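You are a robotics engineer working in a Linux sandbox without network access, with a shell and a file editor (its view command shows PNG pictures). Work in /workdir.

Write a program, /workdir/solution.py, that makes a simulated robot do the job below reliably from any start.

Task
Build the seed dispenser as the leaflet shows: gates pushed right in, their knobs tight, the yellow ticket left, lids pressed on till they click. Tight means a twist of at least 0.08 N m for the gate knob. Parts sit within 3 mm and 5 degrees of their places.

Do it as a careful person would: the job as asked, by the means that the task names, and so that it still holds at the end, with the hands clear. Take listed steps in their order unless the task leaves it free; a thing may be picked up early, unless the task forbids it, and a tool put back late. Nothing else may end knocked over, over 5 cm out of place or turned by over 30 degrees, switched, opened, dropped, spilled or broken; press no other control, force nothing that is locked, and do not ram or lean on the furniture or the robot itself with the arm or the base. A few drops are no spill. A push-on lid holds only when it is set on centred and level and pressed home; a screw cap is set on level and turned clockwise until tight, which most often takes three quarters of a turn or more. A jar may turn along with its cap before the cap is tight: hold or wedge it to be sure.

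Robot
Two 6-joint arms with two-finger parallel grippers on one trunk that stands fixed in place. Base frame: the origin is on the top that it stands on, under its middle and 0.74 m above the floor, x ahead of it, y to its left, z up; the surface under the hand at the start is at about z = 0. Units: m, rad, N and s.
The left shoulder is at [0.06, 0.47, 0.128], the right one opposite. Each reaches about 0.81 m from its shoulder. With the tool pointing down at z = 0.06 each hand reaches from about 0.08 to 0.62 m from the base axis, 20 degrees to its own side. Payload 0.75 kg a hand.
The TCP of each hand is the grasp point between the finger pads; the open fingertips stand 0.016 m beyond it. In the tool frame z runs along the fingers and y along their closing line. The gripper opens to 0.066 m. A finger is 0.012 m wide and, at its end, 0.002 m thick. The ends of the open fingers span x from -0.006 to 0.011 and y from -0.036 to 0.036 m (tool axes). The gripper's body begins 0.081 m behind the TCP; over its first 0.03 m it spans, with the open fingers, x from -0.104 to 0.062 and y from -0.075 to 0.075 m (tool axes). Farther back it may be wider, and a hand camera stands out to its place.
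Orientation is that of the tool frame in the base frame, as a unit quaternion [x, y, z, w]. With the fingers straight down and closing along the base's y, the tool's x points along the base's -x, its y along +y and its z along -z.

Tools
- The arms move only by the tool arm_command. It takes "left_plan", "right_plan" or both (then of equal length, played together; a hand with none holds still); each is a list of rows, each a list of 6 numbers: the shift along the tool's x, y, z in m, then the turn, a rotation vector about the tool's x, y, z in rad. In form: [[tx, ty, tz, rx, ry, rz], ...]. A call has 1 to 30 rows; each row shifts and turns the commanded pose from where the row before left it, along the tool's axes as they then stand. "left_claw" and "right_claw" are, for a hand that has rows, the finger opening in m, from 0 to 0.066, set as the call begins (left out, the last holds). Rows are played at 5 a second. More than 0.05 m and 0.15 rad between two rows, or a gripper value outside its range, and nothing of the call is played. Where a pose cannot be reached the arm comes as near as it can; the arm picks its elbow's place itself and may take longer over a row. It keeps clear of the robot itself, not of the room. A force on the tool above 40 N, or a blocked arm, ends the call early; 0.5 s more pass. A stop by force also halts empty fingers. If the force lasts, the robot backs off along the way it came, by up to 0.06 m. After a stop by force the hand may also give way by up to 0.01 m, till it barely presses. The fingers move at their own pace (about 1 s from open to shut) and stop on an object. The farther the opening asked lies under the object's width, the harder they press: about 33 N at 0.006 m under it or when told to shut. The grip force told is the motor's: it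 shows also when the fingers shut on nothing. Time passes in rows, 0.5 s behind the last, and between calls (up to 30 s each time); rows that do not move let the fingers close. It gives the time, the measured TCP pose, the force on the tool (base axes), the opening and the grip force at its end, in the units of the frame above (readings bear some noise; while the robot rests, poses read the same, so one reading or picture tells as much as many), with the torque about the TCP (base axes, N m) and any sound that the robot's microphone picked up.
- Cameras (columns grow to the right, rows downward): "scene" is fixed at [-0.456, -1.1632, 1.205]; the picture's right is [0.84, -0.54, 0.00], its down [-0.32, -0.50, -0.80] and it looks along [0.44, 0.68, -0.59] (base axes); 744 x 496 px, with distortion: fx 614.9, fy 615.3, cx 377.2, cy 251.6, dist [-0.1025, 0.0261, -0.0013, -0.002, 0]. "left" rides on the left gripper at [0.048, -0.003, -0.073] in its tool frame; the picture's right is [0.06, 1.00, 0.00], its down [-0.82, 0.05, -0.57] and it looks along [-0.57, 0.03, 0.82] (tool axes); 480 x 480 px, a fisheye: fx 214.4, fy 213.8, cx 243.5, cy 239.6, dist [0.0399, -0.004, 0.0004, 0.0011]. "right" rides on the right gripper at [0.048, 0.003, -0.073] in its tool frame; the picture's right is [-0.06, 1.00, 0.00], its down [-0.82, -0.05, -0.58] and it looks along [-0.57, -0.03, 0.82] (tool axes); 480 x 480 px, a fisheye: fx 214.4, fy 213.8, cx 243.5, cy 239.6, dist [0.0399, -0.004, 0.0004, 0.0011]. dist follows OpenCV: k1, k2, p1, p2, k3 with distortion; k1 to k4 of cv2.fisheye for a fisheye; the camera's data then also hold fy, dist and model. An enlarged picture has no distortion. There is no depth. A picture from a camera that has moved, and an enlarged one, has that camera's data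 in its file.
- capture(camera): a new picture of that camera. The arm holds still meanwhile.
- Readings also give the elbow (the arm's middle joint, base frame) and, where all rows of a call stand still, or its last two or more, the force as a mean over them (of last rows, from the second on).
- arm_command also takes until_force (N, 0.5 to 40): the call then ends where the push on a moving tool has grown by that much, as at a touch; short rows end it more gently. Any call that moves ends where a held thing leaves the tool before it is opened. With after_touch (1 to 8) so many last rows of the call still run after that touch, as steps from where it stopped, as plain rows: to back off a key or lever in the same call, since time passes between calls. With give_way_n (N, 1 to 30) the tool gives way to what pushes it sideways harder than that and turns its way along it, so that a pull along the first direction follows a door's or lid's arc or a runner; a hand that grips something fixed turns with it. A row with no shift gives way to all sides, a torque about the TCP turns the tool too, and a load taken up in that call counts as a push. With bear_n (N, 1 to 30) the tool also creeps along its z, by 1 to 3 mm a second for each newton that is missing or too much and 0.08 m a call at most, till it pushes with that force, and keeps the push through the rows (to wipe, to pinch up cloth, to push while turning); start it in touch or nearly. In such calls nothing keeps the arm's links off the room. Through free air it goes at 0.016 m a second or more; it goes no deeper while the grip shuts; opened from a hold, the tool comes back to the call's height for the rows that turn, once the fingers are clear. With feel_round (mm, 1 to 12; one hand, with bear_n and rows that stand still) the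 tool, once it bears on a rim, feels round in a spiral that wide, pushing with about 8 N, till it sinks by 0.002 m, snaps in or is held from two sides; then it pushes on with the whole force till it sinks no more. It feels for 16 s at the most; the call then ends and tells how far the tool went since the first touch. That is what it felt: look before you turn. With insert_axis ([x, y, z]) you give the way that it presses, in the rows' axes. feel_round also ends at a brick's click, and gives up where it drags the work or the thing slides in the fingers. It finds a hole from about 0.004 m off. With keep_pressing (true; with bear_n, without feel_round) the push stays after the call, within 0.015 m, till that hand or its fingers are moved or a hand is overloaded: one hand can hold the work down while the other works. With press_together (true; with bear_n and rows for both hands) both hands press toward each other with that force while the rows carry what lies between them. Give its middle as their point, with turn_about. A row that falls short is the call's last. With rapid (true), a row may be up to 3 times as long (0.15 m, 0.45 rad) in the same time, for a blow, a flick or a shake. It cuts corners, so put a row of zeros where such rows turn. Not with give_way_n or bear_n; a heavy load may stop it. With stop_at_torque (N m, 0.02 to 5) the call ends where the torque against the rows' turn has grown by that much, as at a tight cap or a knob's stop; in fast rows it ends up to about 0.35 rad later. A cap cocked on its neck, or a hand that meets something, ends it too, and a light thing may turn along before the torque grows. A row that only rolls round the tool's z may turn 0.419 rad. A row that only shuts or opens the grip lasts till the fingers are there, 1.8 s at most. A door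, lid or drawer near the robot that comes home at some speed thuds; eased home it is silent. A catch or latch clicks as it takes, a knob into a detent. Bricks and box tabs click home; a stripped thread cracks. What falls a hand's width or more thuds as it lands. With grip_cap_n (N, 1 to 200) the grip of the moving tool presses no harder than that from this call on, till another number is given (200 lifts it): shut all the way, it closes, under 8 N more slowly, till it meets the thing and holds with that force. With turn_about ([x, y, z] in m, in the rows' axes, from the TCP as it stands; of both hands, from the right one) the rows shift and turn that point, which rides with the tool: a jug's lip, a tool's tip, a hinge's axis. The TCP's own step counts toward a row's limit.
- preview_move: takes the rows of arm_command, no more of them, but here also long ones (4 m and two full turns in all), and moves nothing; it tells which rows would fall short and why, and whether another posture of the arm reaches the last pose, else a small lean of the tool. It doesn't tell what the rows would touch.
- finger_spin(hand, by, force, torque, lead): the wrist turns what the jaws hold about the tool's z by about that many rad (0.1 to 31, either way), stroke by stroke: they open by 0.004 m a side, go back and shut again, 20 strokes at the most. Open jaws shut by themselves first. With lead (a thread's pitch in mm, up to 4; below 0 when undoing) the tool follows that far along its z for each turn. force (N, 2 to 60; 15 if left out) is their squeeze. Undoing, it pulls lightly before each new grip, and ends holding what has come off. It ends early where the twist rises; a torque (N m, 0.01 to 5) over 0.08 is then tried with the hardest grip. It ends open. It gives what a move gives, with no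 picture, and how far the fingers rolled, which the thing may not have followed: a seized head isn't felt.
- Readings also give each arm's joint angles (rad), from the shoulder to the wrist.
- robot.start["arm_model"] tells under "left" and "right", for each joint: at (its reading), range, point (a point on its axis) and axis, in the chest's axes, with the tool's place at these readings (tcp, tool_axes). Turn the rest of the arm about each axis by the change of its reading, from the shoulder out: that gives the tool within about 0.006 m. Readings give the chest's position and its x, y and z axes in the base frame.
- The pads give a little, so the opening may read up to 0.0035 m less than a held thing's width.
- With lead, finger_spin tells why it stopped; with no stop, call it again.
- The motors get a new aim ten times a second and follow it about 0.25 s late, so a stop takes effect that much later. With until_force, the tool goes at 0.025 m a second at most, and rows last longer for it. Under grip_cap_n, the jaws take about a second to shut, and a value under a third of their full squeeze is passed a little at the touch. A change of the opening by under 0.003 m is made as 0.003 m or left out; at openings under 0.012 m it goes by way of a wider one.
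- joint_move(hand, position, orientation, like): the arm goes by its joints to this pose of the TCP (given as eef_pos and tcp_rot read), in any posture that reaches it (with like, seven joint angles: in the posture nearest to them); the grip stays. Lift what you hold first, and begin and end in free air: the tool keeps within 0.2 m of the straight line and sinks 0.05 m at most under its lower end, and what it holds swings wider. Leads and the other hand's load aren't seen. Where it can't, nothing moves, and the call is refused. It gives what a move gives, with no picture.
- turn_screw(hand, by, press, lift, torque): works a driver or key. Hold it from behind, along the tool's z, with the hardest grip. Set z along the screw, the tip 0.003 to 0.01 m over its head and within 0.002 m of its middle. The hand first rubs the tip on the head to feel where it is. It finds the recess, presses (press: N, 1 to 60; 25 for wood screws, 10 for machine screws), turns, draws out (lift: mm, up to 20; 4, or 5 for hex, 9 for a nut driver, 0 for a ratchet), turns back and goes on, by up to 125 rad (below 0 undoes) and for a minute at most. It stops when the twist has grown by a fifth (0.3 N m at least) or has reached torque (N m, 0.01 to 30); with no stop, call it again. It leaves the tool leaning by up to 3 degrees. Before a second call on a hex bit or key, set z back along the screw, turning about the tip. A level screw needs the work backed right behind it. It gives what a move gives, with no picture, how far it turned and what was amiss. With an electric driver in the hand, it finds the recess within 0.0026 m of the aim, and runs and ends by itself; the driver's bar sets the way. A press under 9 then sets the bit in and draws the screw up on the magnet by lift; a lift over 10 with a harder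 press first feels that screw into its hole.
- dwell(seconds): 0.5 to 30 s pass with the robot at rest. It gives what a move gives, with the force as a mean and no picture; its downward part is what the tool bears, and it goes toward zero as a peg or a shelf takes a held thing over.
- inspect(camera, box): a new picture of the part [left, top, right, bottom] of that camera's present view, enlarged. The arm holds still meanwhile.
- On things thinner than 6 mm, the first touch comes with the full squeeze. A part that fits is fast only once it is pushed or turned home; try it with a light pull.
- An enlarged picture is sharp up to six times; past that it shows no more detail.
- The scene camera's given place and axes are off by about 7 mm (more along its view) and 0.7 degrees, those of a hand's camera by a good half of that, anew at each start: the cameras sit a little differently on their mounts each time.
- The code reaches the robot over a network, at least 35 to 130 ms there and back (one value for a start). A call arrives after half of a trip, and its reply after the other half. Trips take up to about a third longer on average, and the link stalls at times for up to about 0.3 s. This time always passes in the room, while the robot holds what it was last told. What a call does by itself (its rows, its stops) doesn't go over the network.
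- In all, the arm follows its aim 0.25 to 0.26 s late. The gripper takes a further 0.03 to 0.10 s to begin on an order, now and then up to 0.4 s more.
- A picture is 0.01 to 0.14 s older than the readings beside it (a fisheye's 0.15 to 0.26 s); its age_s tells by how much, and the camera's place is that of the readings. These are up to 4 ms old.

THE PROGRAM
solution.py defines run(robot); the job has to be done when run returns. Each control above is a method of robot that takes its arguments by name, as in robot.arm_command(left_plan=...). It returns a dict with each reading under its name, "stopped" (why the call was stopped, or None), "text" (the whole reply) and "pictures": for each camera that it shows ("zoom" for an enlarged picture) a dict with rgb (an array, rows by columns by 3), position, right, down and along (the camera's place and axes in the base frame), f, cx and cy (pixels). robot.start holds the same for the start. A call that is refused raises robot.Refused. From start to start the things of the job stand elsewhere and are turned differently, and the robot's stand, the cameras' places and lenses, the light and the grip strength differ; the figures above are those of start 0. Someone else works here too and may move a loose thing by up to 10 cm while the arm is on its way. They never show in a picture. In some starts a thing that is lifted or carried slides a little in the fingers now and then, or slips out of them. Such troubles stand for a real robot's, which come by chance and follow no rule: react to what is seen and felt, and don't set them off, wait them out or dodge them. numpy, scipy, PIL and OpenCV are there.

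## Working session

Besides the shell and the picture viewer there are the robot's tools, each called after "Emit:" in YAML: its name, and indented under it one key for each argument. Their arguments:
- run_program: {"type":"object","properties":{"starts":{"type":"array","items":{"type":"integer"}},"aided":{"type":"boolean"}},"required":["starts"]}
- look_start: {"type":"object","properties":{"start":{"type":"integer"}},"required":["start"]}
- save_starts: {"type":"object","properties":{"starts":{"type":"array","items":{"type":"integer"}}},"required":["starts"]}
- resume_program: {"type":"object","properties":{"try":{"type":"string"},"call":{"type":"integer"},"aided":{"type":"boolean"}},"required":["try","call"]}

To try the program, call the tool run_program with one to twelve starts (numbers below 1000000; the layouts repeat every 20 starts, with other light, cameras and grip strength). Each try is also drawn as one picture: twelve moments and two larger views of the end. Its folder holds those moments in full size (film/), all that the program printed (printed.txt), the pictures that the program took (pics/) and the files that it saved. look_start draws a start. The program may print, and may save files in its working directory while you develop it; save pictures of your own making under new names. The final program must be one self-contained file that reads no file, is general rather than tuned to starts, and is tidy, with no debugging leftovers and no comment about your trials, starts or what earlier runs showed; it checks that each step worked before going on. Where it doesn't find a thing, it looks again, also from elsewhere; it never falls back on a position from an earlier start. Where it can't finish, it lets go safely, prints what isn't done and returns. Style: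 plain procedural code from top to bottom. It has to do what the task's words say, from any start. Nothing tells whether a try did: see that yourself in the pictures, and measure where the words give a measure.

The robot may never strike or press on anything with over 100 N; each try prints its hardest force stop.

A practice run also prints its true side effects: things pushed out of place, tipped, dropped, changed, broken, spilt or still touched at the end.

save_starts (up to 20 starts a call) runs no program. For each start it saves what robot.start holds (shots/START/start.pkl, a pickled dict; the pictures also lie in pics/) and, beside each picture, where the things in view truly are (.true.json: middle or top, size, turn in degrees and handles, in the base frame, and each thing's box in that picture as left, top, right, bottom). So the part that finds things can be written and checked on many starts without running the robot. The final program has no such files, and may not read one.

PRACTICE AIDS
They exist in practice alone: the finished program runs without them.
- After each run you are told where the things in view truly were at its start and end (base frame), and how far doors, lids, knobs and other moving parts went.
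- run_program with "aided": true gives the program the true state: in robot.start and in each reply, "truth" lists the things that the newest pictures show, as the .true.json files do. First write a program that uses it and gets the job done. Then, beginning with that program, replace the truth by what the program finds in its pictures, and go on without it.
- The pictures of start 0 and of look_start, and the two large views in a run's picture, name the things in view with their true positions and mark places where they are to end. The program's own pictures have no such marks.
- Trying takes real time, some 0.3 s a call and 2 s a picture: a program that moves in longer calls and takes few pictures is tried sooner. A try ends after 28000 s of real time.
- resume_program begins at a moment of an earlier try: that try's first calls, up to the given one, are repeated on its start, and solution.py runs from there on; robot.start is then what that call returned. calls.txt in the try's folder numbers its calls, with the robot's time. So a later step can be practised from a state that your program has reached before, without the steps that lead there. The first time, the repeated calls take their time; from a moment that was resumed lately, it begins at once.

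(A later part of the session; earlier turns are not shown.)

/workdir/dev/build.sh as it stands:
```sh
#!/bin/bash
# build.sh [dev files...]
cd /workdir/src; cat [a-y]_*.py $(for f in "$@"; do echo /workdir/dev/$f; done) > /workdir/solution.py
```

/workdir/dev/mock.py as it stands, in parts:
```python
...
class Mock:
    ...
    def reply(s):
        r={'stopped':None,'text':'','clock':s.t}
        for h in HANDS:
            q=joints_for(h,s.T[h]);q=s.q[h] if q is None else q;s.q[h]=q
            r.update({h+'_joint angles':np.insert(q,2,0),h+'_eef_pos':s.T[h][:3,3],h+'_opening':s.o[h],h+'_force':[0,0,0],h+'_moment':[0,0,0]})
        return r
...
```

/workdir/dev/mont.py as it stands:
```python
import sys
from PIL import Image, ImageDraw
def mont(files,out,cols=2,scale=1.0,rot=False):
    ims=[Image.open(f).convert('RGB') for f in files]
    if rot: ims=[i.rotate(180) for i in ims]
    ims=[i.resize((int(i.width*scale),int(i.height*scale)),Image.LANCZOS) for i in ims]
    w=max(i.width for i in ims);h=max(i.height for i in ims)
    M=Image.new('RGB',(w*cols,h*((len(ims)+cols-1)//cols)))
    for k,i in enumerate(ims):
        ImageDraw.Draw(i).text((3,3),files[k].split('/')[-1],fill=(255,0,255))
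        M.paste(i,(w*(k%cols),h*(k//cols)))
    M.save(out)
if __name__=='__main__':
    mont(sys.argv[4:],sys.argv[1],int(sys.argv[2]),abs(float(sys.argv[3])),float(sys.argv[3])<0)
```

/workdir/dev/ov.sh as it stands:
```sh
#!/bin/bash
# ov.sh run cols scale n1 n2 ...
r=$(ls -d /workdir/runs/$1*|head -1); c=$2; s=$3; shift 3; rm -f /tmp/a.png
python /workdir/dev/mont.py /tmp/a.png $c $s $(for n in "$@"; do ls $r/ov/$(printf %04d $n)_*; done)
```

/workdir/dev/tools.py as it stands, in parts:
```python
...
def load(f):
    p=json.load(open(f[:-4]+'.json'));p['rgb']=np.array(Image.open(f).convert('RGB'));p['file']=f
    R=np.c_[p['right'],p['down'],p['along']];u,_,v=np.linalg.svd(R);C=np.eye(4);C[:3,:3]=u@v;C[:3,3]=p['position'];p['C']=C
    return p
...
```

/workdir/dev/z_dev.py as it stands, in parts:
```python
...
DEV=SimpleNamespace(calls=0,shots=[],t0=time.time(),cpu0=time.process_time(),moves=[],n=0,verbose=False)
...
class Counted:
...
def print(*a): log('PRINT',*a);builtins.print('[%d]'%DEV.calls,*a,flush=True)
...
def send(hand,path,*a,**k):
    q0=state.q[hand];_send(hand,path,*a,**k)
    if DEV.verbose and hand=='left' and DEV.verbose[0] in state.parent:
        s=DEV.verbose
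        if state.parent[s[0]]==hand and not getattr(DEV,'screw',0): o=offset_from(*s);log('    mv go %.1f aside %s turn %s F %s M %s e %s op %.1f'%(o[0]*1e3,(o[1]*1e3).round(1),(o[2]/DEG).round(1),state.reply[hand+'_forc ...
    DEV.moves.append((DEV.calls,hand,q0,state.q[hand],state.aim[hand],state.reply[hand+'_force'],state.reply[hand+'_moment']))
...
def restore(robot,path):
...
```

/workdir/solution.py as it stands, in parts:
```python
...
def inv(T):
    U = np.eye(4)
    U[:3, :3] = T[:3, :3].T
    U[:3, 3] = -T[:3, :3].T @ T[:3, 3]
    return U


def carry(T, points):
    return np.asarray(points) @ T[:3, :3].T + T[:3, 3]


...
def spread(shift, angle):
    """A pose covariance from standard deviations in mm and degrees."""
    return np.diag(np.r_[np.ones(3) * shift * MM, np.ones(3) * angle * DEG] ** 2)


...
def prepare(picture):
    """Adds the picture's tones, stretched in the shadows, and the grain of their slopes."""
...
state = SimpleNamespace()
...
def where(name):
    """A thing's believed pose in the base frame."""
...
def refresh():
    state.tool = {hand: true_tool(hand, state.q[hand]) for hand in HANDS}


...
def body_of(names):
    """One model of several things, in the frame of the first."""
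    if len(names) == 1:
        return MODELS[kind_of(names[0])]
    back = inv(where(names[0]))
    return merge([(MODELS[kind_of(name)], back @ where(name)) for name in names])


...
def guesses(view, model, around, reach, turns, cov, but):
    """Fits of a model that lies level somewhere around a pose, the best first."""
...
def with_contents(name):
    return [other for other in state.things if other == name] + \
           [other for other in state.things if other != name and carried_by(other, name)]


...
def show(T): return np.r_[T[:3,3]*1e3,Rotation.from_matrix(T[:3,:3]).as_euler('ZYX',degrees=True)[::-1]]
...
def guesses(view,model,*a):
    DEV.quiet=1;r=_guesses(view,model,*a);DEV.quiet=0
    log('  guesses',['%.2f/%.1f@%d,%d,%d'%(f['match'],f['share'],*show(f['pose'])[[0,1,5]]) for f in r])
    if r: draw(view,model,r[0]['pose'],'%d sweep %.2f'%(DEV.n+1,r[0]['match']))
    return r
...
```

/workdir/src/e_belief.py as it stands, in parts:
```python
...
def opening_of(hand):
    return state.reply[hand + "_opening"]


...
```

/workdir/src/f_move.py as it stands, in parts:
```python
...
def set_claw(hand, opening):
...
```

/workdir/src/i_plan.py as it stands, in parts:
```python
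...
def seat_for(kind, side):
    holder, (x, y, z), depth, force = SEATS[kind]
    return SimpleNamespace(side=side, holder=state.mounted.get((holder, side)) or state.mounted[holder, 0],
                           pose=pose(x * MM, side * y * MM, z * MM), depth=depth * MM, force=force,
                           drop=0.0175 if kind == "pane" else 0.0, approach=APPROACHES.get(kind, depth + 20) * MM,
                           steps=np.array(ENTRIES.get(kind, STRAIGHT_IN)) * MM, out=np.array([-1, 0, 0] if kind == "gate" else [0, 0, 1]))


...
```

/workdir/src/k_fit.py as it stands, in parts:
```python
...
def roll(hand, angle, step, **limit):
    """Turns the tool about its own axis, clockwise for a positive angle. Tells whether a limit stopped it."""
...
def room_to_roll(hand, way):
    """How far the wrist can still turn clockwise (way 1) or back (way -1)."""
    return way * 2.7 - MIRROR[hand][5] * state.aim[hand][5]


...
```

View /tmp/a.png

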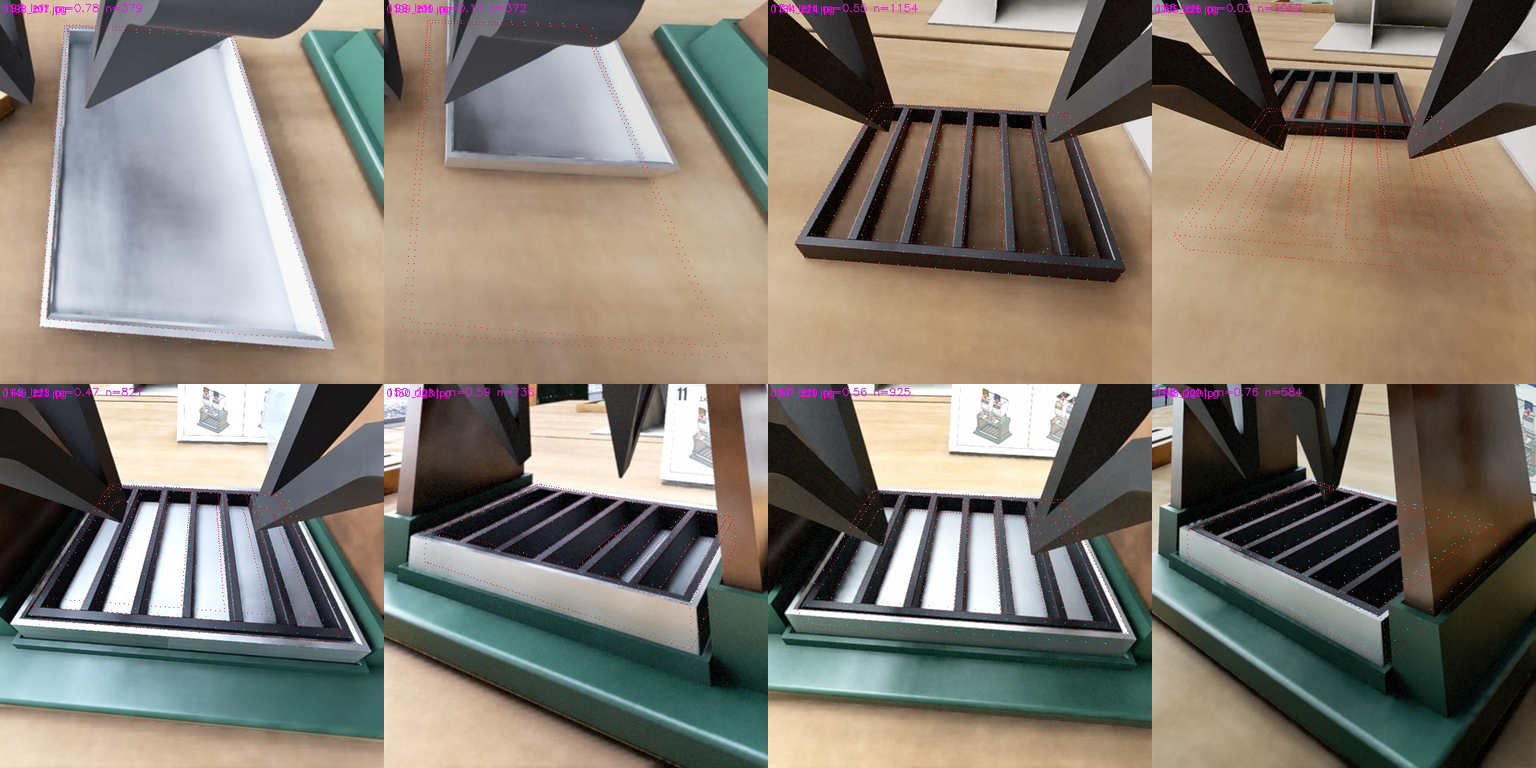

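```bash
cd /workdir/runs; awk '/STEP knob/,/PRINT knob/' 030_start4/log.txt | grep -v accept | tail -42 | cut -c1-200; echo; awk '/CHECKPOINT holding grid/,/PRINT grid: the grid is not in its/' 030_start3/log.txt | grep -v "accept.* \(foot\|pan\)" | head -64 | cut -c1-170
```

```text
[460 607s] STEP knob -1
[461 615s] GRASP right knob 1 grip [-4.  0. 11.] yaw 0 tilt 0 [ 102. -150.    0.    0.   -0.   -1.]
[471 628s]   opening 24.6 grip 26.8
[473 630s]   in hand [-0.3 -0.   0.5  0.  -0.6 -0.8]
[473 630s] PUT right knob 1 [215.  50.   0.   0.   0.   0.]
[475 637s]   in hand [-0.4 -0.   0.7  0.  -0.5 -0.9]
[484 651s] GRASP left knob 1 grip [-4.  0. 11.] yaw 0 tilt 0 [216.  53.   0.   0.  -0.   1.]
[496 665s]   opening 24.9 grip 26.7
[498 667s]   in hand [ 0.1 -0.   0.8 -0.  -0.6 -0.1]
[498 667s] CHECKPOINT holding knob 1 call 498 real 844 cpu 50
[499 672s]     mv go 32.4 aside [-0.4 -3.   0. ] turn [ 0.1 -0.1 -0.1] F [-4.7, 8.1, -4.4] M [-0.14, -0.04, -0.01] e [-0.2 -1.7  3.8  0.1 -2.1 -0.1] op 24.9
[502 677s]   LOOK knob 1 True go 32.2 aside [ 0.  -2.8  0. ] turn [ 0.7 -1.1 -1. ]
[503 679s]     mv go 8.2 aside [-1.   0.7  0. ] turn [1.2 0.5 0.1] F [6.9, -10.4, 3.2] M [0.13, 0.06, -0.02] e [-0.5 -2.1  1.9  0.4 -0.9 -0.1] op 24.9
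[504 680s]     mv go 11.4 aside [-1.6  0.4  0. ] turn [ 1.2  0.9 -0.2] F [-5.3, 6.9, -3.0] M [0.0, -0.11, 0.02] e [-0.5 -0.3  1.   0.1 -0.6 -0.1] op 24.9
[506 680s]   LOOK knob 1 True go 11.4 aside [-0.1  0.6  0. ] turn [ 1.   0.2 -0.1]
[507 682s]     mv go 10.6 aside [ 0.3 -0.5  0. ] turn [ 0.8  0.3 -0.1] F [4.7, -6.0, 2.1] M [0.14, 0.06, 0.0] e [-0.4 -1.9  2.4  0.1 -1.6 -0.1] op 24.9
[508 683s]     mv go 7.0 aside [ 0.9 -0.4  0. ] turn [0.5 0.2 0.1] F [6.1, -8.7, 3.3] M [0.07, 0.06, 0.03] e [-0.4 -2.1  2.   0.1 -1.2 -0.1] op 24.9
[509 684s]     mv go 7.0 aside [0.9 0.  0. ] turn [0.5 0.2 0.1] F [6.8, -9.9, 2.9] M [0.09, 0.05, -0.01] e [-0.2 -2.5  2.8  0.2 -1.8 -0.1] op 24.9
[510 684s]     mv go 6.5 aside [-0.1  0.9  0. ] turn [0.2 0.1 0.1] F [6.1, -8.8, 3.5] M [0.12, -0.02, 0.0] e [-0.2 -2.   1.8  0.2 -1.2  0.1] op 24.9
[511 685s]     mv go 5.9 aside [0.  0.5 0. ] turn [0.1 0.  0.1] F [-0.7, 1.4, 3.3] M [0.11, 0.05, 0.0] e [-0.2  0.3  1.1  0.2 -0.6  0.1] op 24.9
[512 686s]     mv go 6.1 aside [-0.3 -0.3  0. ] turn [ 0.  -0.   0.1] F [0.7, -1.0, 7.4] M [0.15, 0.06, -0.01] e [-0.2  0.5  0.9  0.2 -0.4  0. ] op 24.9
[512 686s] ENTER knob 1 True go 6.1 aside [-0.3 -0.3  0. ] turn [ 0.  -0.   0.1]
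[512 686s] ENTER knob 1 True go 6.1 aside [-0.3 -0.3  0. ] turn [ 0.  -0.   0.1]
[515 695s]     roll 3.70 False go 5.6 aside [-1.   1.1  0. ] turn [  3.9   0.9 148.1] Mz 0.0
[522 705s] PRINT knob: the knob has left the fingers

[270 346s] CHECKPOINT holding grid call 270 real 452 cpu 20
[271 351s]     mv go 134.3 aside [0.  2.6 0. ] turn [-0.  -0.  -0.3] F [-4.7, 5.5, -2.3] M [-0.13, -0.04, 0.0] e [ 0.2  0.6 -1.2  0.   0.6  0.5] op 46.8
[272 351s]   accept #151 l grid m=0.51 n=938 d [ 0.  -0.  -0.   0.1  0.1 -0. ] sd [0.2 0.2 0.2 0.3 0.3 0.3]
[272 351s]   LOOK grid True go 133.6 aside [0.8 2.4 0. ] turn [-0.2 -0.  -0.1]
[273 352s]     mv go 131.3 aside [-0.6 -0.1  0. ] turn [-0.2 -0.  -0.2] F [-3.9, 2.2, -0.8] M [0.04, 0.09, -0.02] e [ 0.1  0.7 -0.9  0.   0.3  0.5] op 46.8
[274 355s]     mv go 44.8 aside [ 2.1 -3.5  0. ] turn [-0.4 -0.2  0.4] F [0.6, -0.5, 1.7] M [0.06, 0.11, -0.04] e [ 0.   0.3  0.5 -0.1 -0.3  0.1] op 46.8
[277 361s]   accept #156 l grid m=0.49 n=937 d [ 0.  -0.   0.  -0.1  0.   0. ] sd [1.  0.2 1.  0.4 1.2 0.4]
[277 361s]   accept #157 r grid m=0.40 n=1056 d [ 0.   0.4 -0.1 -0.3 -0.4 -0. ] sd [0.3 0.4 0.4 0.3 0.4 0.3]
[277 361s]   LOOK grid True go 43.6 aside [ 1.9 -4.8  0. ] turn [-0.5 -0.6  0.4]
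[278 362s]     mv go 27.7 aside [-0.4 -1.5  0. ] turn [-0.3 -0.5  0.1] F [0.3, 0.1, 0.9] M [0.08, 0.11, 0.01] e [-0.2  0.5 -0.1  0.2  0.4 -0.4] op 46.8
[279 363s]     mv go 22.3 aside [-1.4 -0.5  0. ] turn [ 0.2 -0.1  0.1] F [-0.6, 0.9, -0.7] M [0.01, 0.02, 0.01] e [-0.4  0.2  0.3  0.3 -0.1 -0.6] op 46.8
[281 363s]   SHIFTED grid [-3.9 -0.2  3.6 -0.2  0.7  0.1]
[281 363s]   accept #162 l grid m=0.50 n=851 d [-0.1 -0.   0.   0.2  0.5 -0. ] sd [1.4 0.4 1.5 0.5 2.  0.5]
[281 363s]   accept #163 r grid m=0.40 n=1047 d [ 0.1 -0.   0.1 -0.  -0.4  0.3] sd [0.3 0.3 0.3 0.3 0.4 0.3]
[281 363s]   LOOK grid True go 25.0 aside [-5.4 -0.5  0. ] turn [0.2 0.8 0.3]
[282 365s]     mv go 17.2 aside [-1.4  1.6  0. ] turn [ 0.3  0.9 -0.1] F [-5.7, 4.5, 4.5] M [-0.05, -0.11, 0.03] e [-0.3  0.1 -0.1 -0.1 -0.2 -0.2] op 46.8
[283 366s]     mv go 17.1 aside [-0.1  0.8  0. ] turn [ 0.2  0.6 -0.1] F [-3.7, 3.8, -0.1] M [0.04, 0.13, 0.03] e [-0.1  0.1 -0.2 -0.2 -0.3  0.1] op 46.8
[284 366s]     mv go 16.6 aside [0.3 0.4 0. ] turn [ 0.1  0.5 -0.1] F [-4.7, 3.9, 0.9] M [0.06, 0.16, 0.03] e [ 0.   0.1  0.1 -0.4 -0.5  0.3] op 46.8
[285 367s]     mv go 16.2 aside [ 2.8 -1.4  0. ] turn [-0.1 -0.4  0.2] F [-0.9, 1.1, 4.2] M [0.32, -0.01, 0.11] e [-0.   0.1  0.5  0.1 -0.4 -0.2] op 46.8
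[286 368s]     mv go 14.1 aside [ 2.2 -1.1  0. ] turn [-0.3 -0.6 -0.2] F [4.6, -6.1, 2.8] M [0.38, -0.07, -0.05] e [ 0.  -1.1  1.   0.3 -0.5  0.2] op 46.8
[287 369s]     mv go 14.2 aside [ 1.8 -0.8  0. ] turn [-0.7 -0.9 -0.2] F [6.1, -6.2, 5.5] M [0.5, -0.07, 0.0] e [ 0.1 -0.6  0.9  0.4 -0.   0.3] op 46.8
[287 369s] ENTER grid False go 14.2 aside [ 1.8 -0.8  0. ] turn [-0.7 -0.9 -0.2]
[288 370s]     mv go 14.6 aside [-0.5 -0.5  0. ] turn [-0.4 -0.7  0.1] F [-2.6, 2.5, -1.1] M [-0.13, -0.14, 0.02] e [-0.2  0.   0.   0.   0.1 -0. ] op 46.8
[290 370s]   SHIFTED grid [ 0.1  0.   0.   0.3 -2.3 -0. ]
[290 370s]   accept #168 l grid m=0.54 n=906 d [-0.  -0.   0.   0.2  0.2 -0. ] sd [1.4 0.4 1.5 0.5 2.  0.5]
[290 370s]   accept #169 r grid m=0.44 n=974 d [-0.2  0.5  0.2  0.  -0.2  0.2] sd [0.3 0.3 0.3 0.3 0.4 0.3]
[290 370s]   LOOK grid True go 14.7 aside [-0.5 -0.1  0. ] turn [ 0.1 -2.8  0.2]
[290 370s] ENTER grid False go 14.7 aside [-0.5 -0.1  0. ] turn [ 0.1 -2.8  0.2]
[291 372s]     mv go 34.2 aside [-1.2  1.   0. ] turn [ 0.1 -0.  -0.2] F [-3.4, 4.6, -0.7] M [-0.04, -0.1, 0.02] e [-0.3  0.4 -0.7  0.1  0.5 -0.1] op 46.8
[293 372s]   accept #174 l grid m=0.53 n=904 d [ 0.3 -0.1 -0.2 -0.   0.2  0.1] sd [1.  0.2 1.  0.4 1.2 0.4]
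[293 372s]   accept #175 r grid m=0.42 n=1041 d [-0.2 -0.3 -0.6  0.  -0.2  0.1] sd [0.3 0.3 0.3 0.3 0.4 0.2]
[293 372s]   LOOK grid True go 34.3 aside [-1.   1.4  0. ] turn [ 0.3 -0.1  0. ]
[294 374s]     mv go 28.1 aside [0.6 0.2 0. ] turn [ 0.3 -0.1  0.1] F [-2.3, 3.0, 0.4] M [0.15, 0.03, 0.03] e [-0.4  0.3 -0.1  0.3 -0.1 -0.3] op 46.8
[295 375s]     mv go 23.3 aside [ 1.2 -1.3  0. ] turn [ 0.1 -0.   0. ] F [-2.6, 1.7, -0.1] M [0.13, 0.05, -0.03] e [-0.2 -0.   0.5  0.2 -0.3 -0.1] op 46.8
[297 375s]   accept #180 l grid m=0.56 n=906 d [-0.2  0.   0.3  0.1  0.1 -0. ] sd [0.2 0.1 0.2 0.2 0.2 0.2]
[297 375s]   accept #181 r grid m=0.41 n=1052 d [-0.2 -0.   0.1  0.   0.   0. ] sd [0.2 0.2 0.2 0.2 0.2 0.2]
[297 375s]   LOOK grid True go 23.6 aside [ 0.6 -1.4  0. ] turn [ 0.1 -0.   0. ]
[298 376s]     mv go 20.2 aside [ 1.4 -0.4  0. ] turn [ 0. -0. -0.] F [4.1, -5.1, 0.2] M [0.1, 0.04, -0.04] e [-0.2 -1.2  0.9  0.1 -0.4  0.1] op 46.8
[299 377s]     mv go 18.3 aside [1.1 0.  0. ] turn [-0.  -0.1 -0. ] F [4.8, -3.9, -0.5] M [0.1, 0.07, -0.04] e [ 0.  -1.3  1.   0.1 -0.5  0.3] op 46.8
[300 378s]     mv go 17.5 aside [0.6 0.1 0. ] turn [-0.3 -0.1  0.1] F [5.8, -6.8, 3.2] M [0.38, 0.15, 0.03] e [ 0.1 -1.1  1.  -0.  -0.4  0.3] op 46.8
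[301 379s]     mv go 16.0 aside [ 0.9 -0.1  0. ] turn [-0.5 -0.6  0.1] F [1.5, -1.7, 6.3] M [0.44, -0.06, -0.01] e [ 0.1  0.4  0.7  0.2 -0.   0.2] op 46.8
[302 380s]     mv go 14.2 aside [0.4 0.1 0. ] turn [-0.4 -0.7 -0.1] F [-0.3, -0.9, 6.6] M [0.41, -0.2, -0.06] e [0.  0.8 0.5 0.5 0.2 0.1] op 46.8
[303 380s]     mv go 10.0 aside [-0.9  0.1  0. ] turn [-0.1 -0.3 -0.3] F [-1.7, 0.7, 7.4] M [0.58, -0.05, -0.03] e [-0.1  0.9  0.2  0.4  0.1  0.3] op 46.8
[303 380s] ENTER grid True go 10.0 aside [-0.9  0.1  0. ] turn [-0.1 -0.3 -0.3]
[303 380s] ENTER grid True go 10.0 aside [-0.9  0.1  0. ] turn [-0.1 -0.3 -0.3]
[304 382s]     mv go 9.7 aside [-0.6 -0.2  0. ] turn [-0.2 -0.1 -0.1] F [-4.4, 4.4, 20.2] M [0.77, 0.13, -0.11] e [-0.1  1.7  0.8  0.4 -1.   0.5] op 46.8
[305 383s]     mv go 9.4 aside [-0.4 -0.5  0. ] turn [-0.3 -0.1 -0. ] F [-4.4, 4.9, 21.6] M [0.72, 0.2, -0.08] e [-0.1  1.9  0.9  0.3 -1.1  0.5] op 46.8
[306 384s]     mv go 10.0 aside [-1.8 -0.1  0. ] turn [0.  0.2 0.1] F [-2.3, 1.9, -0.4] M [-0.16, -0.16, -0.01] e [-0.1 -0.   0.1  0.   0.1  0.2] op 46.8
[311 388s]   SHIFTED grid [ 2.5  0.4  0.8  1.  -6.8  1.1]
[311 388s]   accept #186 l grid m=0.49 n=985 d [ 0.1  0.1 -0.1  0.4 -1.6 -0.5] sd [2.1 2.1 2.1 1.6 1.6 1.6]
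[311 388s]   accept #187 r grid m=0.46 n=1091 d [ 0.2 -0.  -0.  -0.3  1.3  0.5] sd [0.3 0.3 0.3 0.4 0.5 0.3]
[311 388s]   LOOK grid True go 10.8 aside [0.9 0.3 0. ] turn [ 1.2 -7.2  1. ]
[311 388s] PRINT grid: the grid is not in its place
```

```bash
cd /workdir; dev/ov.sh 030_start3 4 0.8 158 159 160 161 162 163 186 187; awk '/STEP pan/,/STEP grid/' runs/030_start3/log.txt | grep -v "accept.* \(foot\)" | tail -64 | cut -c1-170 | grep -v " mv "
```

```text
[154 200s]   LOOK pan True go 32.3 aside [ 0.1 -3.2  0. ] turn [-0.   0.4  0.2]
[158 203s]   accept #109 l pan m=0.69 n=347 d [-0.1 -0.1 -0.1 -0.1  0.  -0. ] sd [0.1 0.2 0.3 0.3 0.2 0.2]
[158 203s]   accept #110 r pan m=0.53 n=268 d [ 0.4  0.1  0.1  0.1  0.1 -0.1] sd [0.3 0.3 0.3 0.2 0.2 0.2]
[158 203s]   LOOK pan True go 12.9 aside [-0.4  0.8  0. ] turn [-0.2 -0.3 -0.3]
[164 208s] ENTER pan True go 2.8 aside [ 1.5 -1.2  0. ] turn [-0.4 -0.3 -0.1]
[164 208s] ENTER pan True go 2.8 aside [ 1.5 -1.2  0. ] turn [-0.4 -0.3 -0.1]
[173 216s]   accept #113 l pan m=0.79 n=362 d [ 2.3  3.5  1.6 -0.3 -1.9 -0.3] sd [1.5 1.5 1.5 1.2 1.2 1.2]
[173 216s]   accept #114 r pan m=0.61 n=287 d [-0.2 -0.2 -0.8  0.2 -0.8 -0.2] sd [0.4 0.4 0.5 0.4 0.6 0.3]
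[173 216s]   LOOK pan True go 1.1 aside [3.  2.6 0. ] turn [-0.1 -2.7 -0.8]
[173 216s] PRINT pan: the pan is not in its place
[173 216s] RECOVER {'left': ([], 0.0185), 'right': ([], 0.066)} set()
[173 216s] CHECKPOINT trouble call 173 real 298 cpu 14
[180 228s] GRASP left pan grip [-49.   0.  12.] yaw -90 tilt 0 [425. 108.  13.  -0.  -3.   4.]
[182 230s]   accept #116 l pan m=0.78 n=390 d [-0.8  0.3  1.2 -0.3  0.6 -0.1] sd [0.4 0.4 0.5 0.3 0.3 0.3]
[184 232s]   accept #118 l pan m=0.67 n=379 d [-0.3  0.5  0.4 -0.   0.2  0. ] sd [0.3 0.3 0.3 0.3 0.3 0.3]
[191 239s]   opening 2.3 grip 33.1
[193 241s]   accept #119 l pan m=0.73 n=410 d [-0.8  3.7 -6.4 -0.2  1.1  0.1] sd [0.4 1.8 1.8 2.  1.  1. ]
[193 241s]   in hand [ 2.3 -0.3  3.1  1.1 -0.1 -0.2]
[193 241s] CHECKPOINT holding pan call 193 real 324 cpu 15
[197 253s]   accept #121 l pan m=0.75 n=396 d [-0.2  0.  -0.4  0.  -0.  -0.1] sd [0.2 0.3 0.4 0.3 0.3 0.3]
[197 253s]   LOOK pan True go 121.3 aside [0.5 0.  0. ] turn [1.1 0.8 0.5]
[203 264s]   accept #124 l pan m=0.64 n=410 d [-0.2 -0.1  0.1  1.5 -0.1 -0.1] sd [0.2 1.1 1.1 1.2 0.4 0.4]
[203 264s]   accept #125 r pan m=0.60 n=386 d [ 0.1 -0.3  0.8 -0.8  0.5  0.3] sd [0.4 0.4 0.7 0.5 0.4 0.3]
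[203 264s]   LOOK pan True go 34.5 aside [ 0.6 -1.5  0. ] turn [ 0.9  0.1 -0.2]
[207 267s]   NO MATCH #126 l ['foot', 'panel 1'] (np.float64(0.34), 562)
[207 267s]   accept #128 l pan m=0.66 n=409 d [-0.2  0.3 -0.6 -0.3  0.1 -0. ] sd [0.1 0.2 0.3 0.3 0.2 0.2]
[207 267s]   accept #129 r pan m=0.61 n=374 d [ 0.2 -0.3 -0.3 -0.3  0.5  0.3] sd [0.4 0.4 0.4 0.2 0.2 0.2]
[207 267s]   LOOK pan True go 14.8 aside [ 0.3 -1.   0. ] turn [-0.4 -0.1 -0. ]
[213 272s] ENTER pan True go 0.6 aside [-1.   0.5  0. ] turn [ 0.3  0.2 -0.1]
[213 272s] ENTER pan True go 0.6 aside [-1.   0.5  0. ] turn [ 0.3  0.2 -0.1]
[221 279s]   accept #132 l pan m=0.73 n=381 d [-0.8 -0.1  0.3 -1.4  0.1 -0.1] sd [1.5 1.5 1.5 1.2 1.2 1.2]
[221 279s]   accept #133 r pan m=0.63 n=396 d [-0.1 -0.3 -0.7  1.   0.5  0.2] sd [0.4 0.4 0.5 0.5 0.6 0.3]
[221 279s]   LOOK pan True go -0.4 aside [-1.4  0.3  0. ] turn [-0.2  0.7 -0.1]
[221 279s] CHECKPOINT done pan 0 call 221 real 376 cpu 16
[221 279s] STEP grid 0
```

View /tmp/a.png

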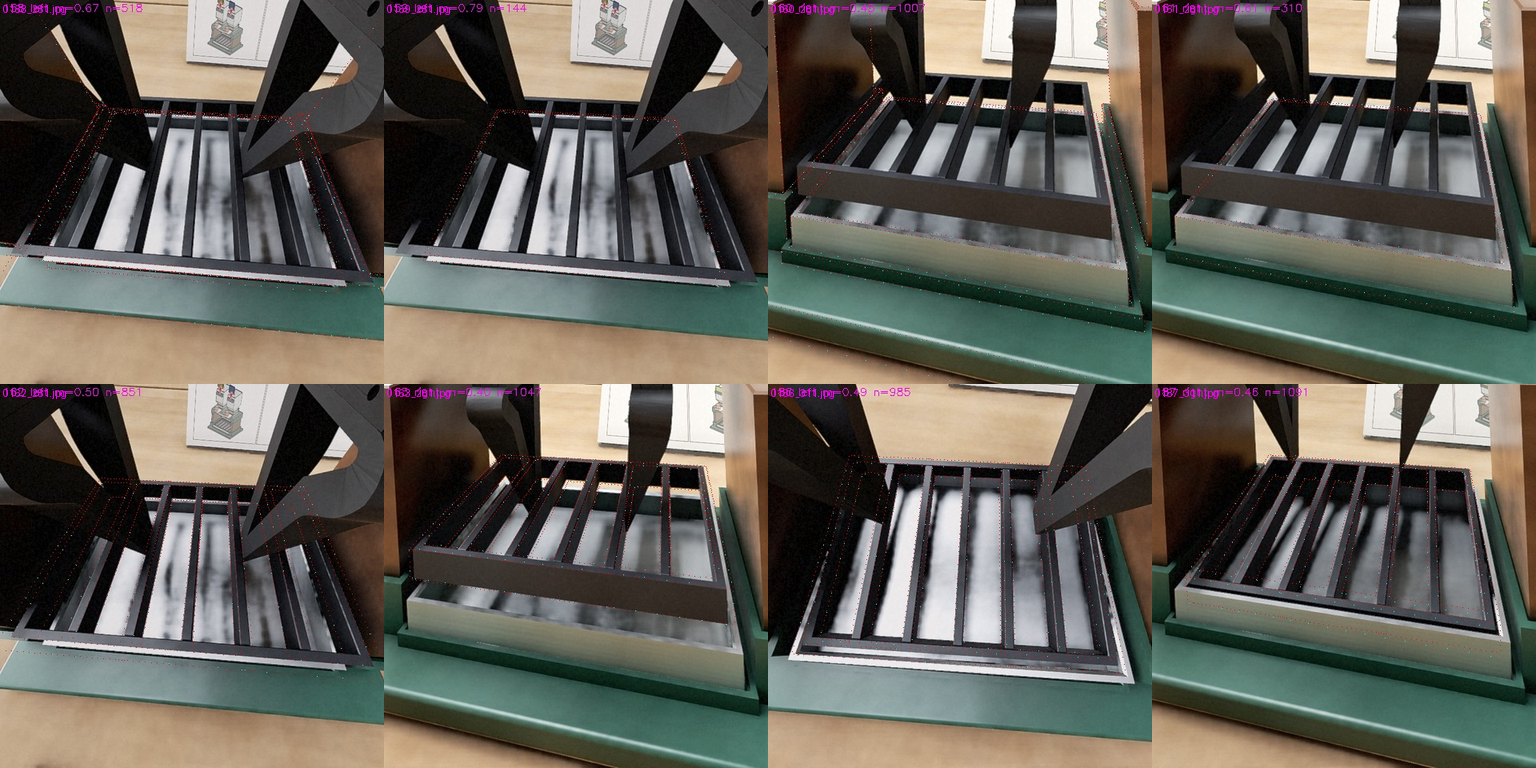

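```bash
cd /workdir; awk '/PRINT knob: the knob has left/,/PRINT knob: can/' runs/030_start4/log.txt | head -30 | cut -c1-200; ls runs/030_start4/ov | awk -F_ '$2+0>=498 && $2+0<=545' | tr '\n' ' '; python - <<'E'
import pickle,numpy as np
np.set_printoptions(precision=2,suppress=True,linewidth=200)
for m in pickle.load(open('/workdir/runs/030_start4/moves.pkl','rb')):
    if 498<=m[0]<=526: print(m[0],m[1],m[3],np.degrees(m[4]-m[3]),m[5],m[6])
E
```

```text
[522 705s] PRINT knob: the knob has left the fingers
[522 705s] RECOVER {'left': (['knob 1'], 0.0), 'right': ([], 0.0654)} set()
[522 705s] CHECKPOINT trouble call 522 real 906 cpu 53
[529 718s]   NO MATCH #280 l ['foot', 'pan'] (np.float64(0.1), 2772)
[529 718s]   NO MATCH #281 l ['rack', 'ticket 1'] (np.float64(0.33), 584)
[529 718s]   NO MATCH #282 l ['hopper 2'] (np.float64(0.3), 1130)
[529 718s]   guesses ['0.34/1.0@363,-68,170', '0.34/1.0@363,-68,80', '0.33/1.0@363,-68,136', '0.25/1.1@325,100,-167', '0.25/1.1@325,100,102', '0.25/1.1@325,100,12']
[529 718s] SEARCH ['knob 1'] [358.  40. 103.] left ['knob 1']
[531 722s]   NO MATCH #284 l ['foot', 'pan'] (np.float64(0.08), 2981)
[531 722s]   NO MATCH #285 l ['rack', 'ticket 1'] (np.float64(0.3), 594)
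[531 722s]   NO MATCH #286 l ['hopper 2'] (np.float64(0.2), 350)
[531 722s]   guesses ['0.46/0.3@392,-31,-178', '0.46/0.3@392,-31,91', '0.45/0.3@392,-30,57', '0.45/0.3@392,-30,147', '0.40/0.3@397,-49,57', '0.40/0.3@397,-49,147']
[537 722s] SEARCH ['knob 1'] [358.  40. 103.] left ['knob 1']
[539 728s]   NO MATCH #294 l ['foot', 'pan'] (np.float64(0.13), 3587)
[539 728s]   accept #295 l rack m=0.43 n=671 d [ 2.5  1.4 -0.4  0.1 -0.1  0.3] sd [2.3 1.8 2.  0.3 0.3 0.4]
[539 728s]   NO MATCH #296 l ['hopper 2'] (0.0, 0)
[539 728s]   guesses ['0.37/1.0@338,131,102', '0.37/1.0@338,131,-167', '0.33/1.0@331,128,45', '0.33/1.0@331,128,135', '0.33/1.0@331,128,11', '0.31/1.0@309,129,12']
[539 728s] SEARCH ['knob 1'] [228.  40. 103.] left ['knob 1']
[541 734s]   accept #298 r hopper 1 m=0.53 n=1281 d [-0.  -2.3  0.1 -0.2  0.  -0.1] sd [1.6 1.7 1.1 0.3 0.3 0.4]
[541 734s]   accept #299 r hopper 2 m=0.49 n=930 d [-0.  -0.4  0.   0.1  0.1  0.1] sd [0.9 0.8 0.7 0.2 0.2 0.4]
[541 734s]   accept #300 r lid 1 m=0.64 n=249 d [-1.2  2.9  0.  -0.1 -0.  -0.1] sd [1.  1.2 0.9 0.2 0.2 0.4]
[541 734s]   guesses ['0.42/1.0@377,-32,35', '0.42/1.0@377,-32,125', '0.41/1.0@377,-32,158', '0.41/1.0@377,-32,68', '0.41/1.0@382,-25,57', '0.41/1.0@382,-25,147']
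[547 734s] SEARCH ['knob 1'] [358. -90. 103.] left ['knob 1']
[549 738s]   NO MATCH #308 l ['foot', 'pan'] (np.float64(0.07), 2028)
[549 738s]   guesses ['0.30/1.0@313,129,12', '0.28/1.0@311,132,80', '0.28/1.0@311,132,170', '0.27/1.0@331,137,79', '0.26/1.0@311,132,136', '0.26/1.0@311,132,46']
[549 738s] SEARCH ['knob 1'] [358. 170. 103.] left ['knob 1']
[551 742s]   NO MATCH #310 l ['foot', 'pan'] (np.float64(0.08), 1639)
[551 742s]   accept #311 l rack m=0.50 n=347 d [ 3.1  0.2 -0.7  0.1 -0.2  0.1] sd [2.1 1.6 1.9 0.3 0.3 0.4]
[551 742s]   NO MATCH #312 l ['hopper 2'] (np.float64(0.26), 290)
[551 742s]   guesses ['0.00/0.0@479,-29,12', '0.00/0.0@479,-29,102', '0.00/0.0@479,-29,-167', '0.00/0.0@479,-29,68', '0.00/0.0@479,-29,158', '0.00/0.0@375,-69,80']
0267_498.jpg 0268_502.jpg 0269_502.jpg 0270_502.jpg 0271_502.jpg 0272_502.jpg 0273_502.jpg 0274_506.jpg 0275_506.jpg 0276_506.jpg 0277_506.jpg 0278_506.jpg 0279_506.jpg 0280_529.jpg 0281_529.jpg 0282_529.jpg 0283_529.jpg 0284_531.jpg 0285_531.jpg 0286_531.jpg 0287_531.jpg 0288_532.jpg 0289_533.jpg 0290_534.jpg 0291_535.jpg 0292_536.jpg 0293_537.jpg 0294_539.jpg 0295_539.jpg 0296_539.jpg 0297_539.jpg 0298_541.jpg 0299_541.jpg 0300_541.jpg 0301_541.jpg 0302_542.jpg 0303_543.jpg 0304_544.jpg 0305_545.jpg 499 left [ 0.99  0.73  0.53 -0.1   1.9   0.99] [-0.24 -1.74  3.81  0.1  -2.13 -0.1 ] [-4.7, 8.1, -4.4] [-0.14, -0.04, -0.01]
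500 right [ 1.28 -0.2   2.11 -1.52  0.36  1.62] [-0.45  0.4   0.29  0.6  -0.8  -0.63] [-0.4, -0.4, 2.1] [0.01, 0.04, -0.06]
503 left [ 0.98  0.69  0.69 -0.08  1.8   1.01] [-0.45 -2.12  1.91  0.45 -0.95 -0.09] [6.9, -10.4, 3.2] [0.13, 0.06, -0.02]
504 left [ 0.98  0.7   0.66 -0.07  1.82  1.  ] [-0.46 -0.28  1.    0.15 -0.62 -0.1 ] [-5.3, 6.9, -3.0] [0.0, -0.11, 0.02]
507 left [ 0.98  0.7   0.65 -0.07  1.82  1.  ] [-0.44 -1.85  2.36  0.1  -1.63 -0.1 ] [4.7, -6.0, 2.1] [0.14, 0.06, 0.0]
508 left [ 0.98  0.69  0.69 -0.07  1.79  1.  ] [-0.39 -2.07  2.04  0.14 -1.23 -0.12] [6.1, -8.7, 3.3] [0.07, 0.06, 0.03]
509 left [ 0.98  0.69  0.69 -0.07  1.79  1.  ] [-0.24 -2.51  2.83  0.19 -1.79 -0.1 ] [6.8, -9.9, 2.9] [0.09, 0.05, -0.01]
510 left [ 0.98  0.67  0.72 -0.06  1.77  1.  ] [-0.19 -2.01  1.84  0.16 -1.18  0.07] [6.1, -8.8, 3.5] [0.12, -0.02, 0.0]
511 left [ 0.98  0.67  0.73 -0.06  1.77  1.  ] [-0.17  0.32  1.09  0.16 -0.63  0.11] [-0.7, 1.4, 3.3] [0.11, 0.05, 0.0]
512 left [ 0.98  0.67  0.73 -0.06  1.76  1.01] [-0.21  0.47  0.9   0.18 -0.45  0.03] [0.7, -1.0, 7.4] [0.15, 0.06, -0.01]
513 right [ 0.55 -0.43  1.9  -0.03  1.66  0.53] [-0.2  -0.01 -0.82 -0.11  0.5  -0.03] [-0.2, -0.2, -2.6] [-0.01, -0.15, 0.0]
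514 left [ 0.98  0.67  0.73 -0.06  1.77  1.01] [-0.38 -1.27  1.78  0.17 -1.13 -0.31] [3.7, -6.6, 4.8] [0.05, 0.04, 0.01]
516 left [ 0.98  0.67  0.73 -0.07  1.75 -2.69] [-0.12 -0.02  0.35  0.38 -1.43 -0.28] [-6.7, 9.0, 1.1] [0.38, 0.1, 0.03]
517 left [ 0.98  0.67  0.73 -0.07  1.73 -2.69] [-0.11 -0.03  0.36  0.1  -0.55 -0.1 ] [-3.0, 5.2, -1.9] [0.09, 0.03, 0.03]
518 left [ 0.98  0.67  0.73 -0.07  1.73 -2.69] [-0.12 -0.03  0.37  0.1  -0.54 -0.1 ] [-3.3, 4.2, -2.0] [0.11, 0.03, 0.0]
520 left [ 0.98  0.64  0.8  -0.07  1.7   2.7 ] [-0.15 -2.08  1.89  0.1  -1.29 -0.11] [5.7, -8.9, 2.7] [0.11, 0.09, 0.0]
521 left [ 0.98  0.63  0.81 -0.07  1.69  2.7 ] [-0.19 -1.62  1.18  0.31 -0.85 -0.11] [5.8, -8.6, 1.7] [0.12, 0.16, -0.01]
522 left [ 0.98  0.63  0.81 -0.07  1.69  2.7 ] [-0.18 -1.61  1.18  0.31 -0.87 -0.11] [6.1, -7.5, 3.0] [0.01, 0.08, 0.02]
523 left [ 0.98  0.63  0.81 -0.07  1.69  2.7 ] [-0.19 -1.57  1.15  0.31 -0.85 -0.11] [5.4, -6.7, 2.2] [0.09, 0.11, 0.01]
524 left [ 0.98  0.63  0.82 -0.07  1.68  2.7 ] [-0.18 -1.45  0.83  0.08 -0.49 -0.11] [5.3, -8.6, 2.4] [0.09, 0.13, -0.01]
525 left [ 0.98  0.63  0.82 -0.07  1.68  2.7 ] [-0.17 -1.4   0.77  0.09 -0.46 -0.11] [6.4, -8.7, 2.6] [0.09, 0.08, -0.02]
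526 left [ 0.98  0.68  0.6  -0.07  1.85  2.71] [-0.31  0.27 -0.    0.35  0.02 -0.21] [-5.0, 7.1, -3.3] [-0.06, -0.11, -0.04]
```

```bash
cd /workdir; dev/ov.sh 030_start4 4 0.8 268 271 272 273 274 277 278 279 280 284 294 308
```

```text
(no output)
```

View /tmp/a.png

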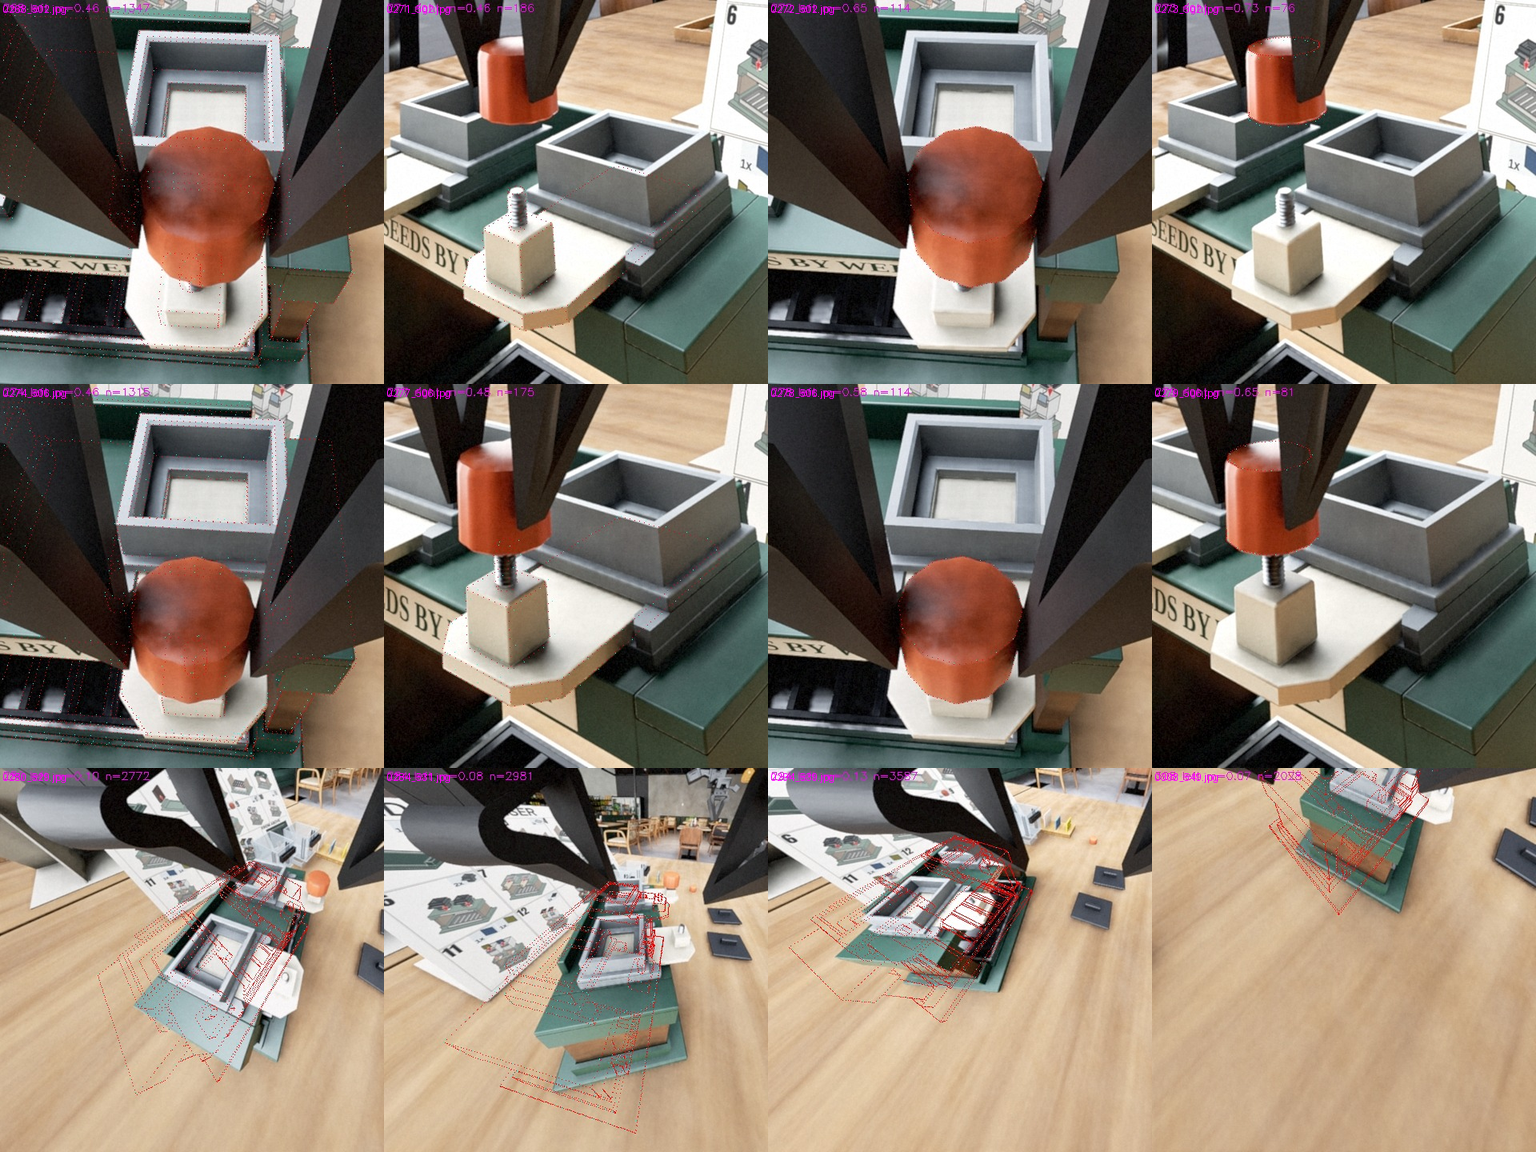

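```bash
cd /workdir; cat > dev/ph.py <<'E'
import sys,pickle,glob
sys.path.insert(0,'/workdir');sys.path.insert(0,'/workdir/dev')
import numpy as np
import solution as S
def ph(run,call):
    if isinstance(run,int): run='%03d_*'%run
    st,rep,v=pickle.load(open(glob.glob('/workdir/runs/%s/ph/%d.pkl'%(run,call))[0],'rb'))
    vars(S.state).update(st);S.state.reply=rep;S.refresh()
    return S.prepare(v)
def ob(run,call,name):
    v=ph(run,call);return [v,S.inv(S.where(v['hand']+' camera'))@S.where(name)]
E
mkdir -p /tmp/w; cd /tmp/w; python - <<'E'
import sys;sys.path.insert(0,'/workdir/dev')
from ph import *
v=ph('030_start4',529)
names=S.with_contents('foot');m=S.body_of(names);T=S.where('foot')
print(S.show(T))
g=S.guesses(v,m,T,0.08,30,S.spread((3,3,1),(.5,.5,3)),names+['knob 1'])
print(S.show(g[0]['pose']),g[0]['match'])
k=S.carry(S.inv(T)@S.where('gate 1'),(-0.036,0,0.02)),S.carry(S.inv(T)@S.where('gate 2'),(-0.036,0,0.02))
for p in k: print(p,S.carry(T,p)*1e3,S.carry(g[0]['pose'],p)*1e3)
E
sed -n 512,526p /workdir/runs/030_start4/calls.txt; ls /workdir/runs/030_start4/film
```

```text
[418.27  91.54  -0.29   0.08  -0.     3.9 ]
[398.9   69.21  -0.72  -0.02   0.06  20.94] 0.5082044007982346
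[-0.06  0.05  0.15] [352.48 132.14 153.13] [324.16  89.07 152.68]
[-0.06 -0.05  0.15] [357.62  40.61 153.55] [355.89   3.06 153.26]
512 686.1 s arm_command
513 691.0 s arm_command
514 692.0 s arm_command
515 695.1 s arm_command
516 696.1 s arm_command
517 697.3 s arm_command
518 698.1 s arm_command
519 701.5 s arm_command
520 702.8 s arm_command
521 704.4 s arm_command
522 705.1 s arm_command
523 706.3 s arm_command
524 707.9 s arm_command
525 708.7 s arm_command
526 710.3 s arm_command
00_0s.png
01_51s.png
02_106s.png
03_169s.png
04_264s.png
05_410s.png
06_672s.png
07_835s.png
08_1035s.png
09_1279s.png
10_1579s.png
11_1907s.png
```

```bash
cd /workdir; cat > dev/main.py <<'E'
def run(robot):
    robot=Counted(robot);restore(robot,'/workdir/runs/030_start4/ck/498.pkl')
    mv={m[0]:m for m in pickle.load(open('/workdir/runs/030_start4/moves.pkl','rb'))}
    state.aim['left']=mv[514][4];DEV.verbose=('knob 1',seat_for('knob',-1))
    def tell(tag):
        r=robot.capture(camera='scene')
        print(tag,[t for t in r['truth'] if 'foot' in str(t)],state.reply['left_eef_pos'],opening_of('left'),state.reply['left_joint angles'])
    tell('start')
    roll('left',3.7,0.3,stop_at_torque=0.1);tell('rolled')
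    for stroke in range(2):
        send('left',[mv[516][4]],0.006);tell('relaxed')
        set_claw('left',0.038);tell('open')
        roll('left',room_to_roll('left',-1),0.4);tell('back')
        send('left',[mv[520][4]],0.006);set_claw('left',0);tell('shut')
        roll('left',room_to_roll('left',1),0.3,stop_at_torque=0.1);tell('rolled')
E
dev/build.sh z_dev.py main.py
```

```text
(no output)
```

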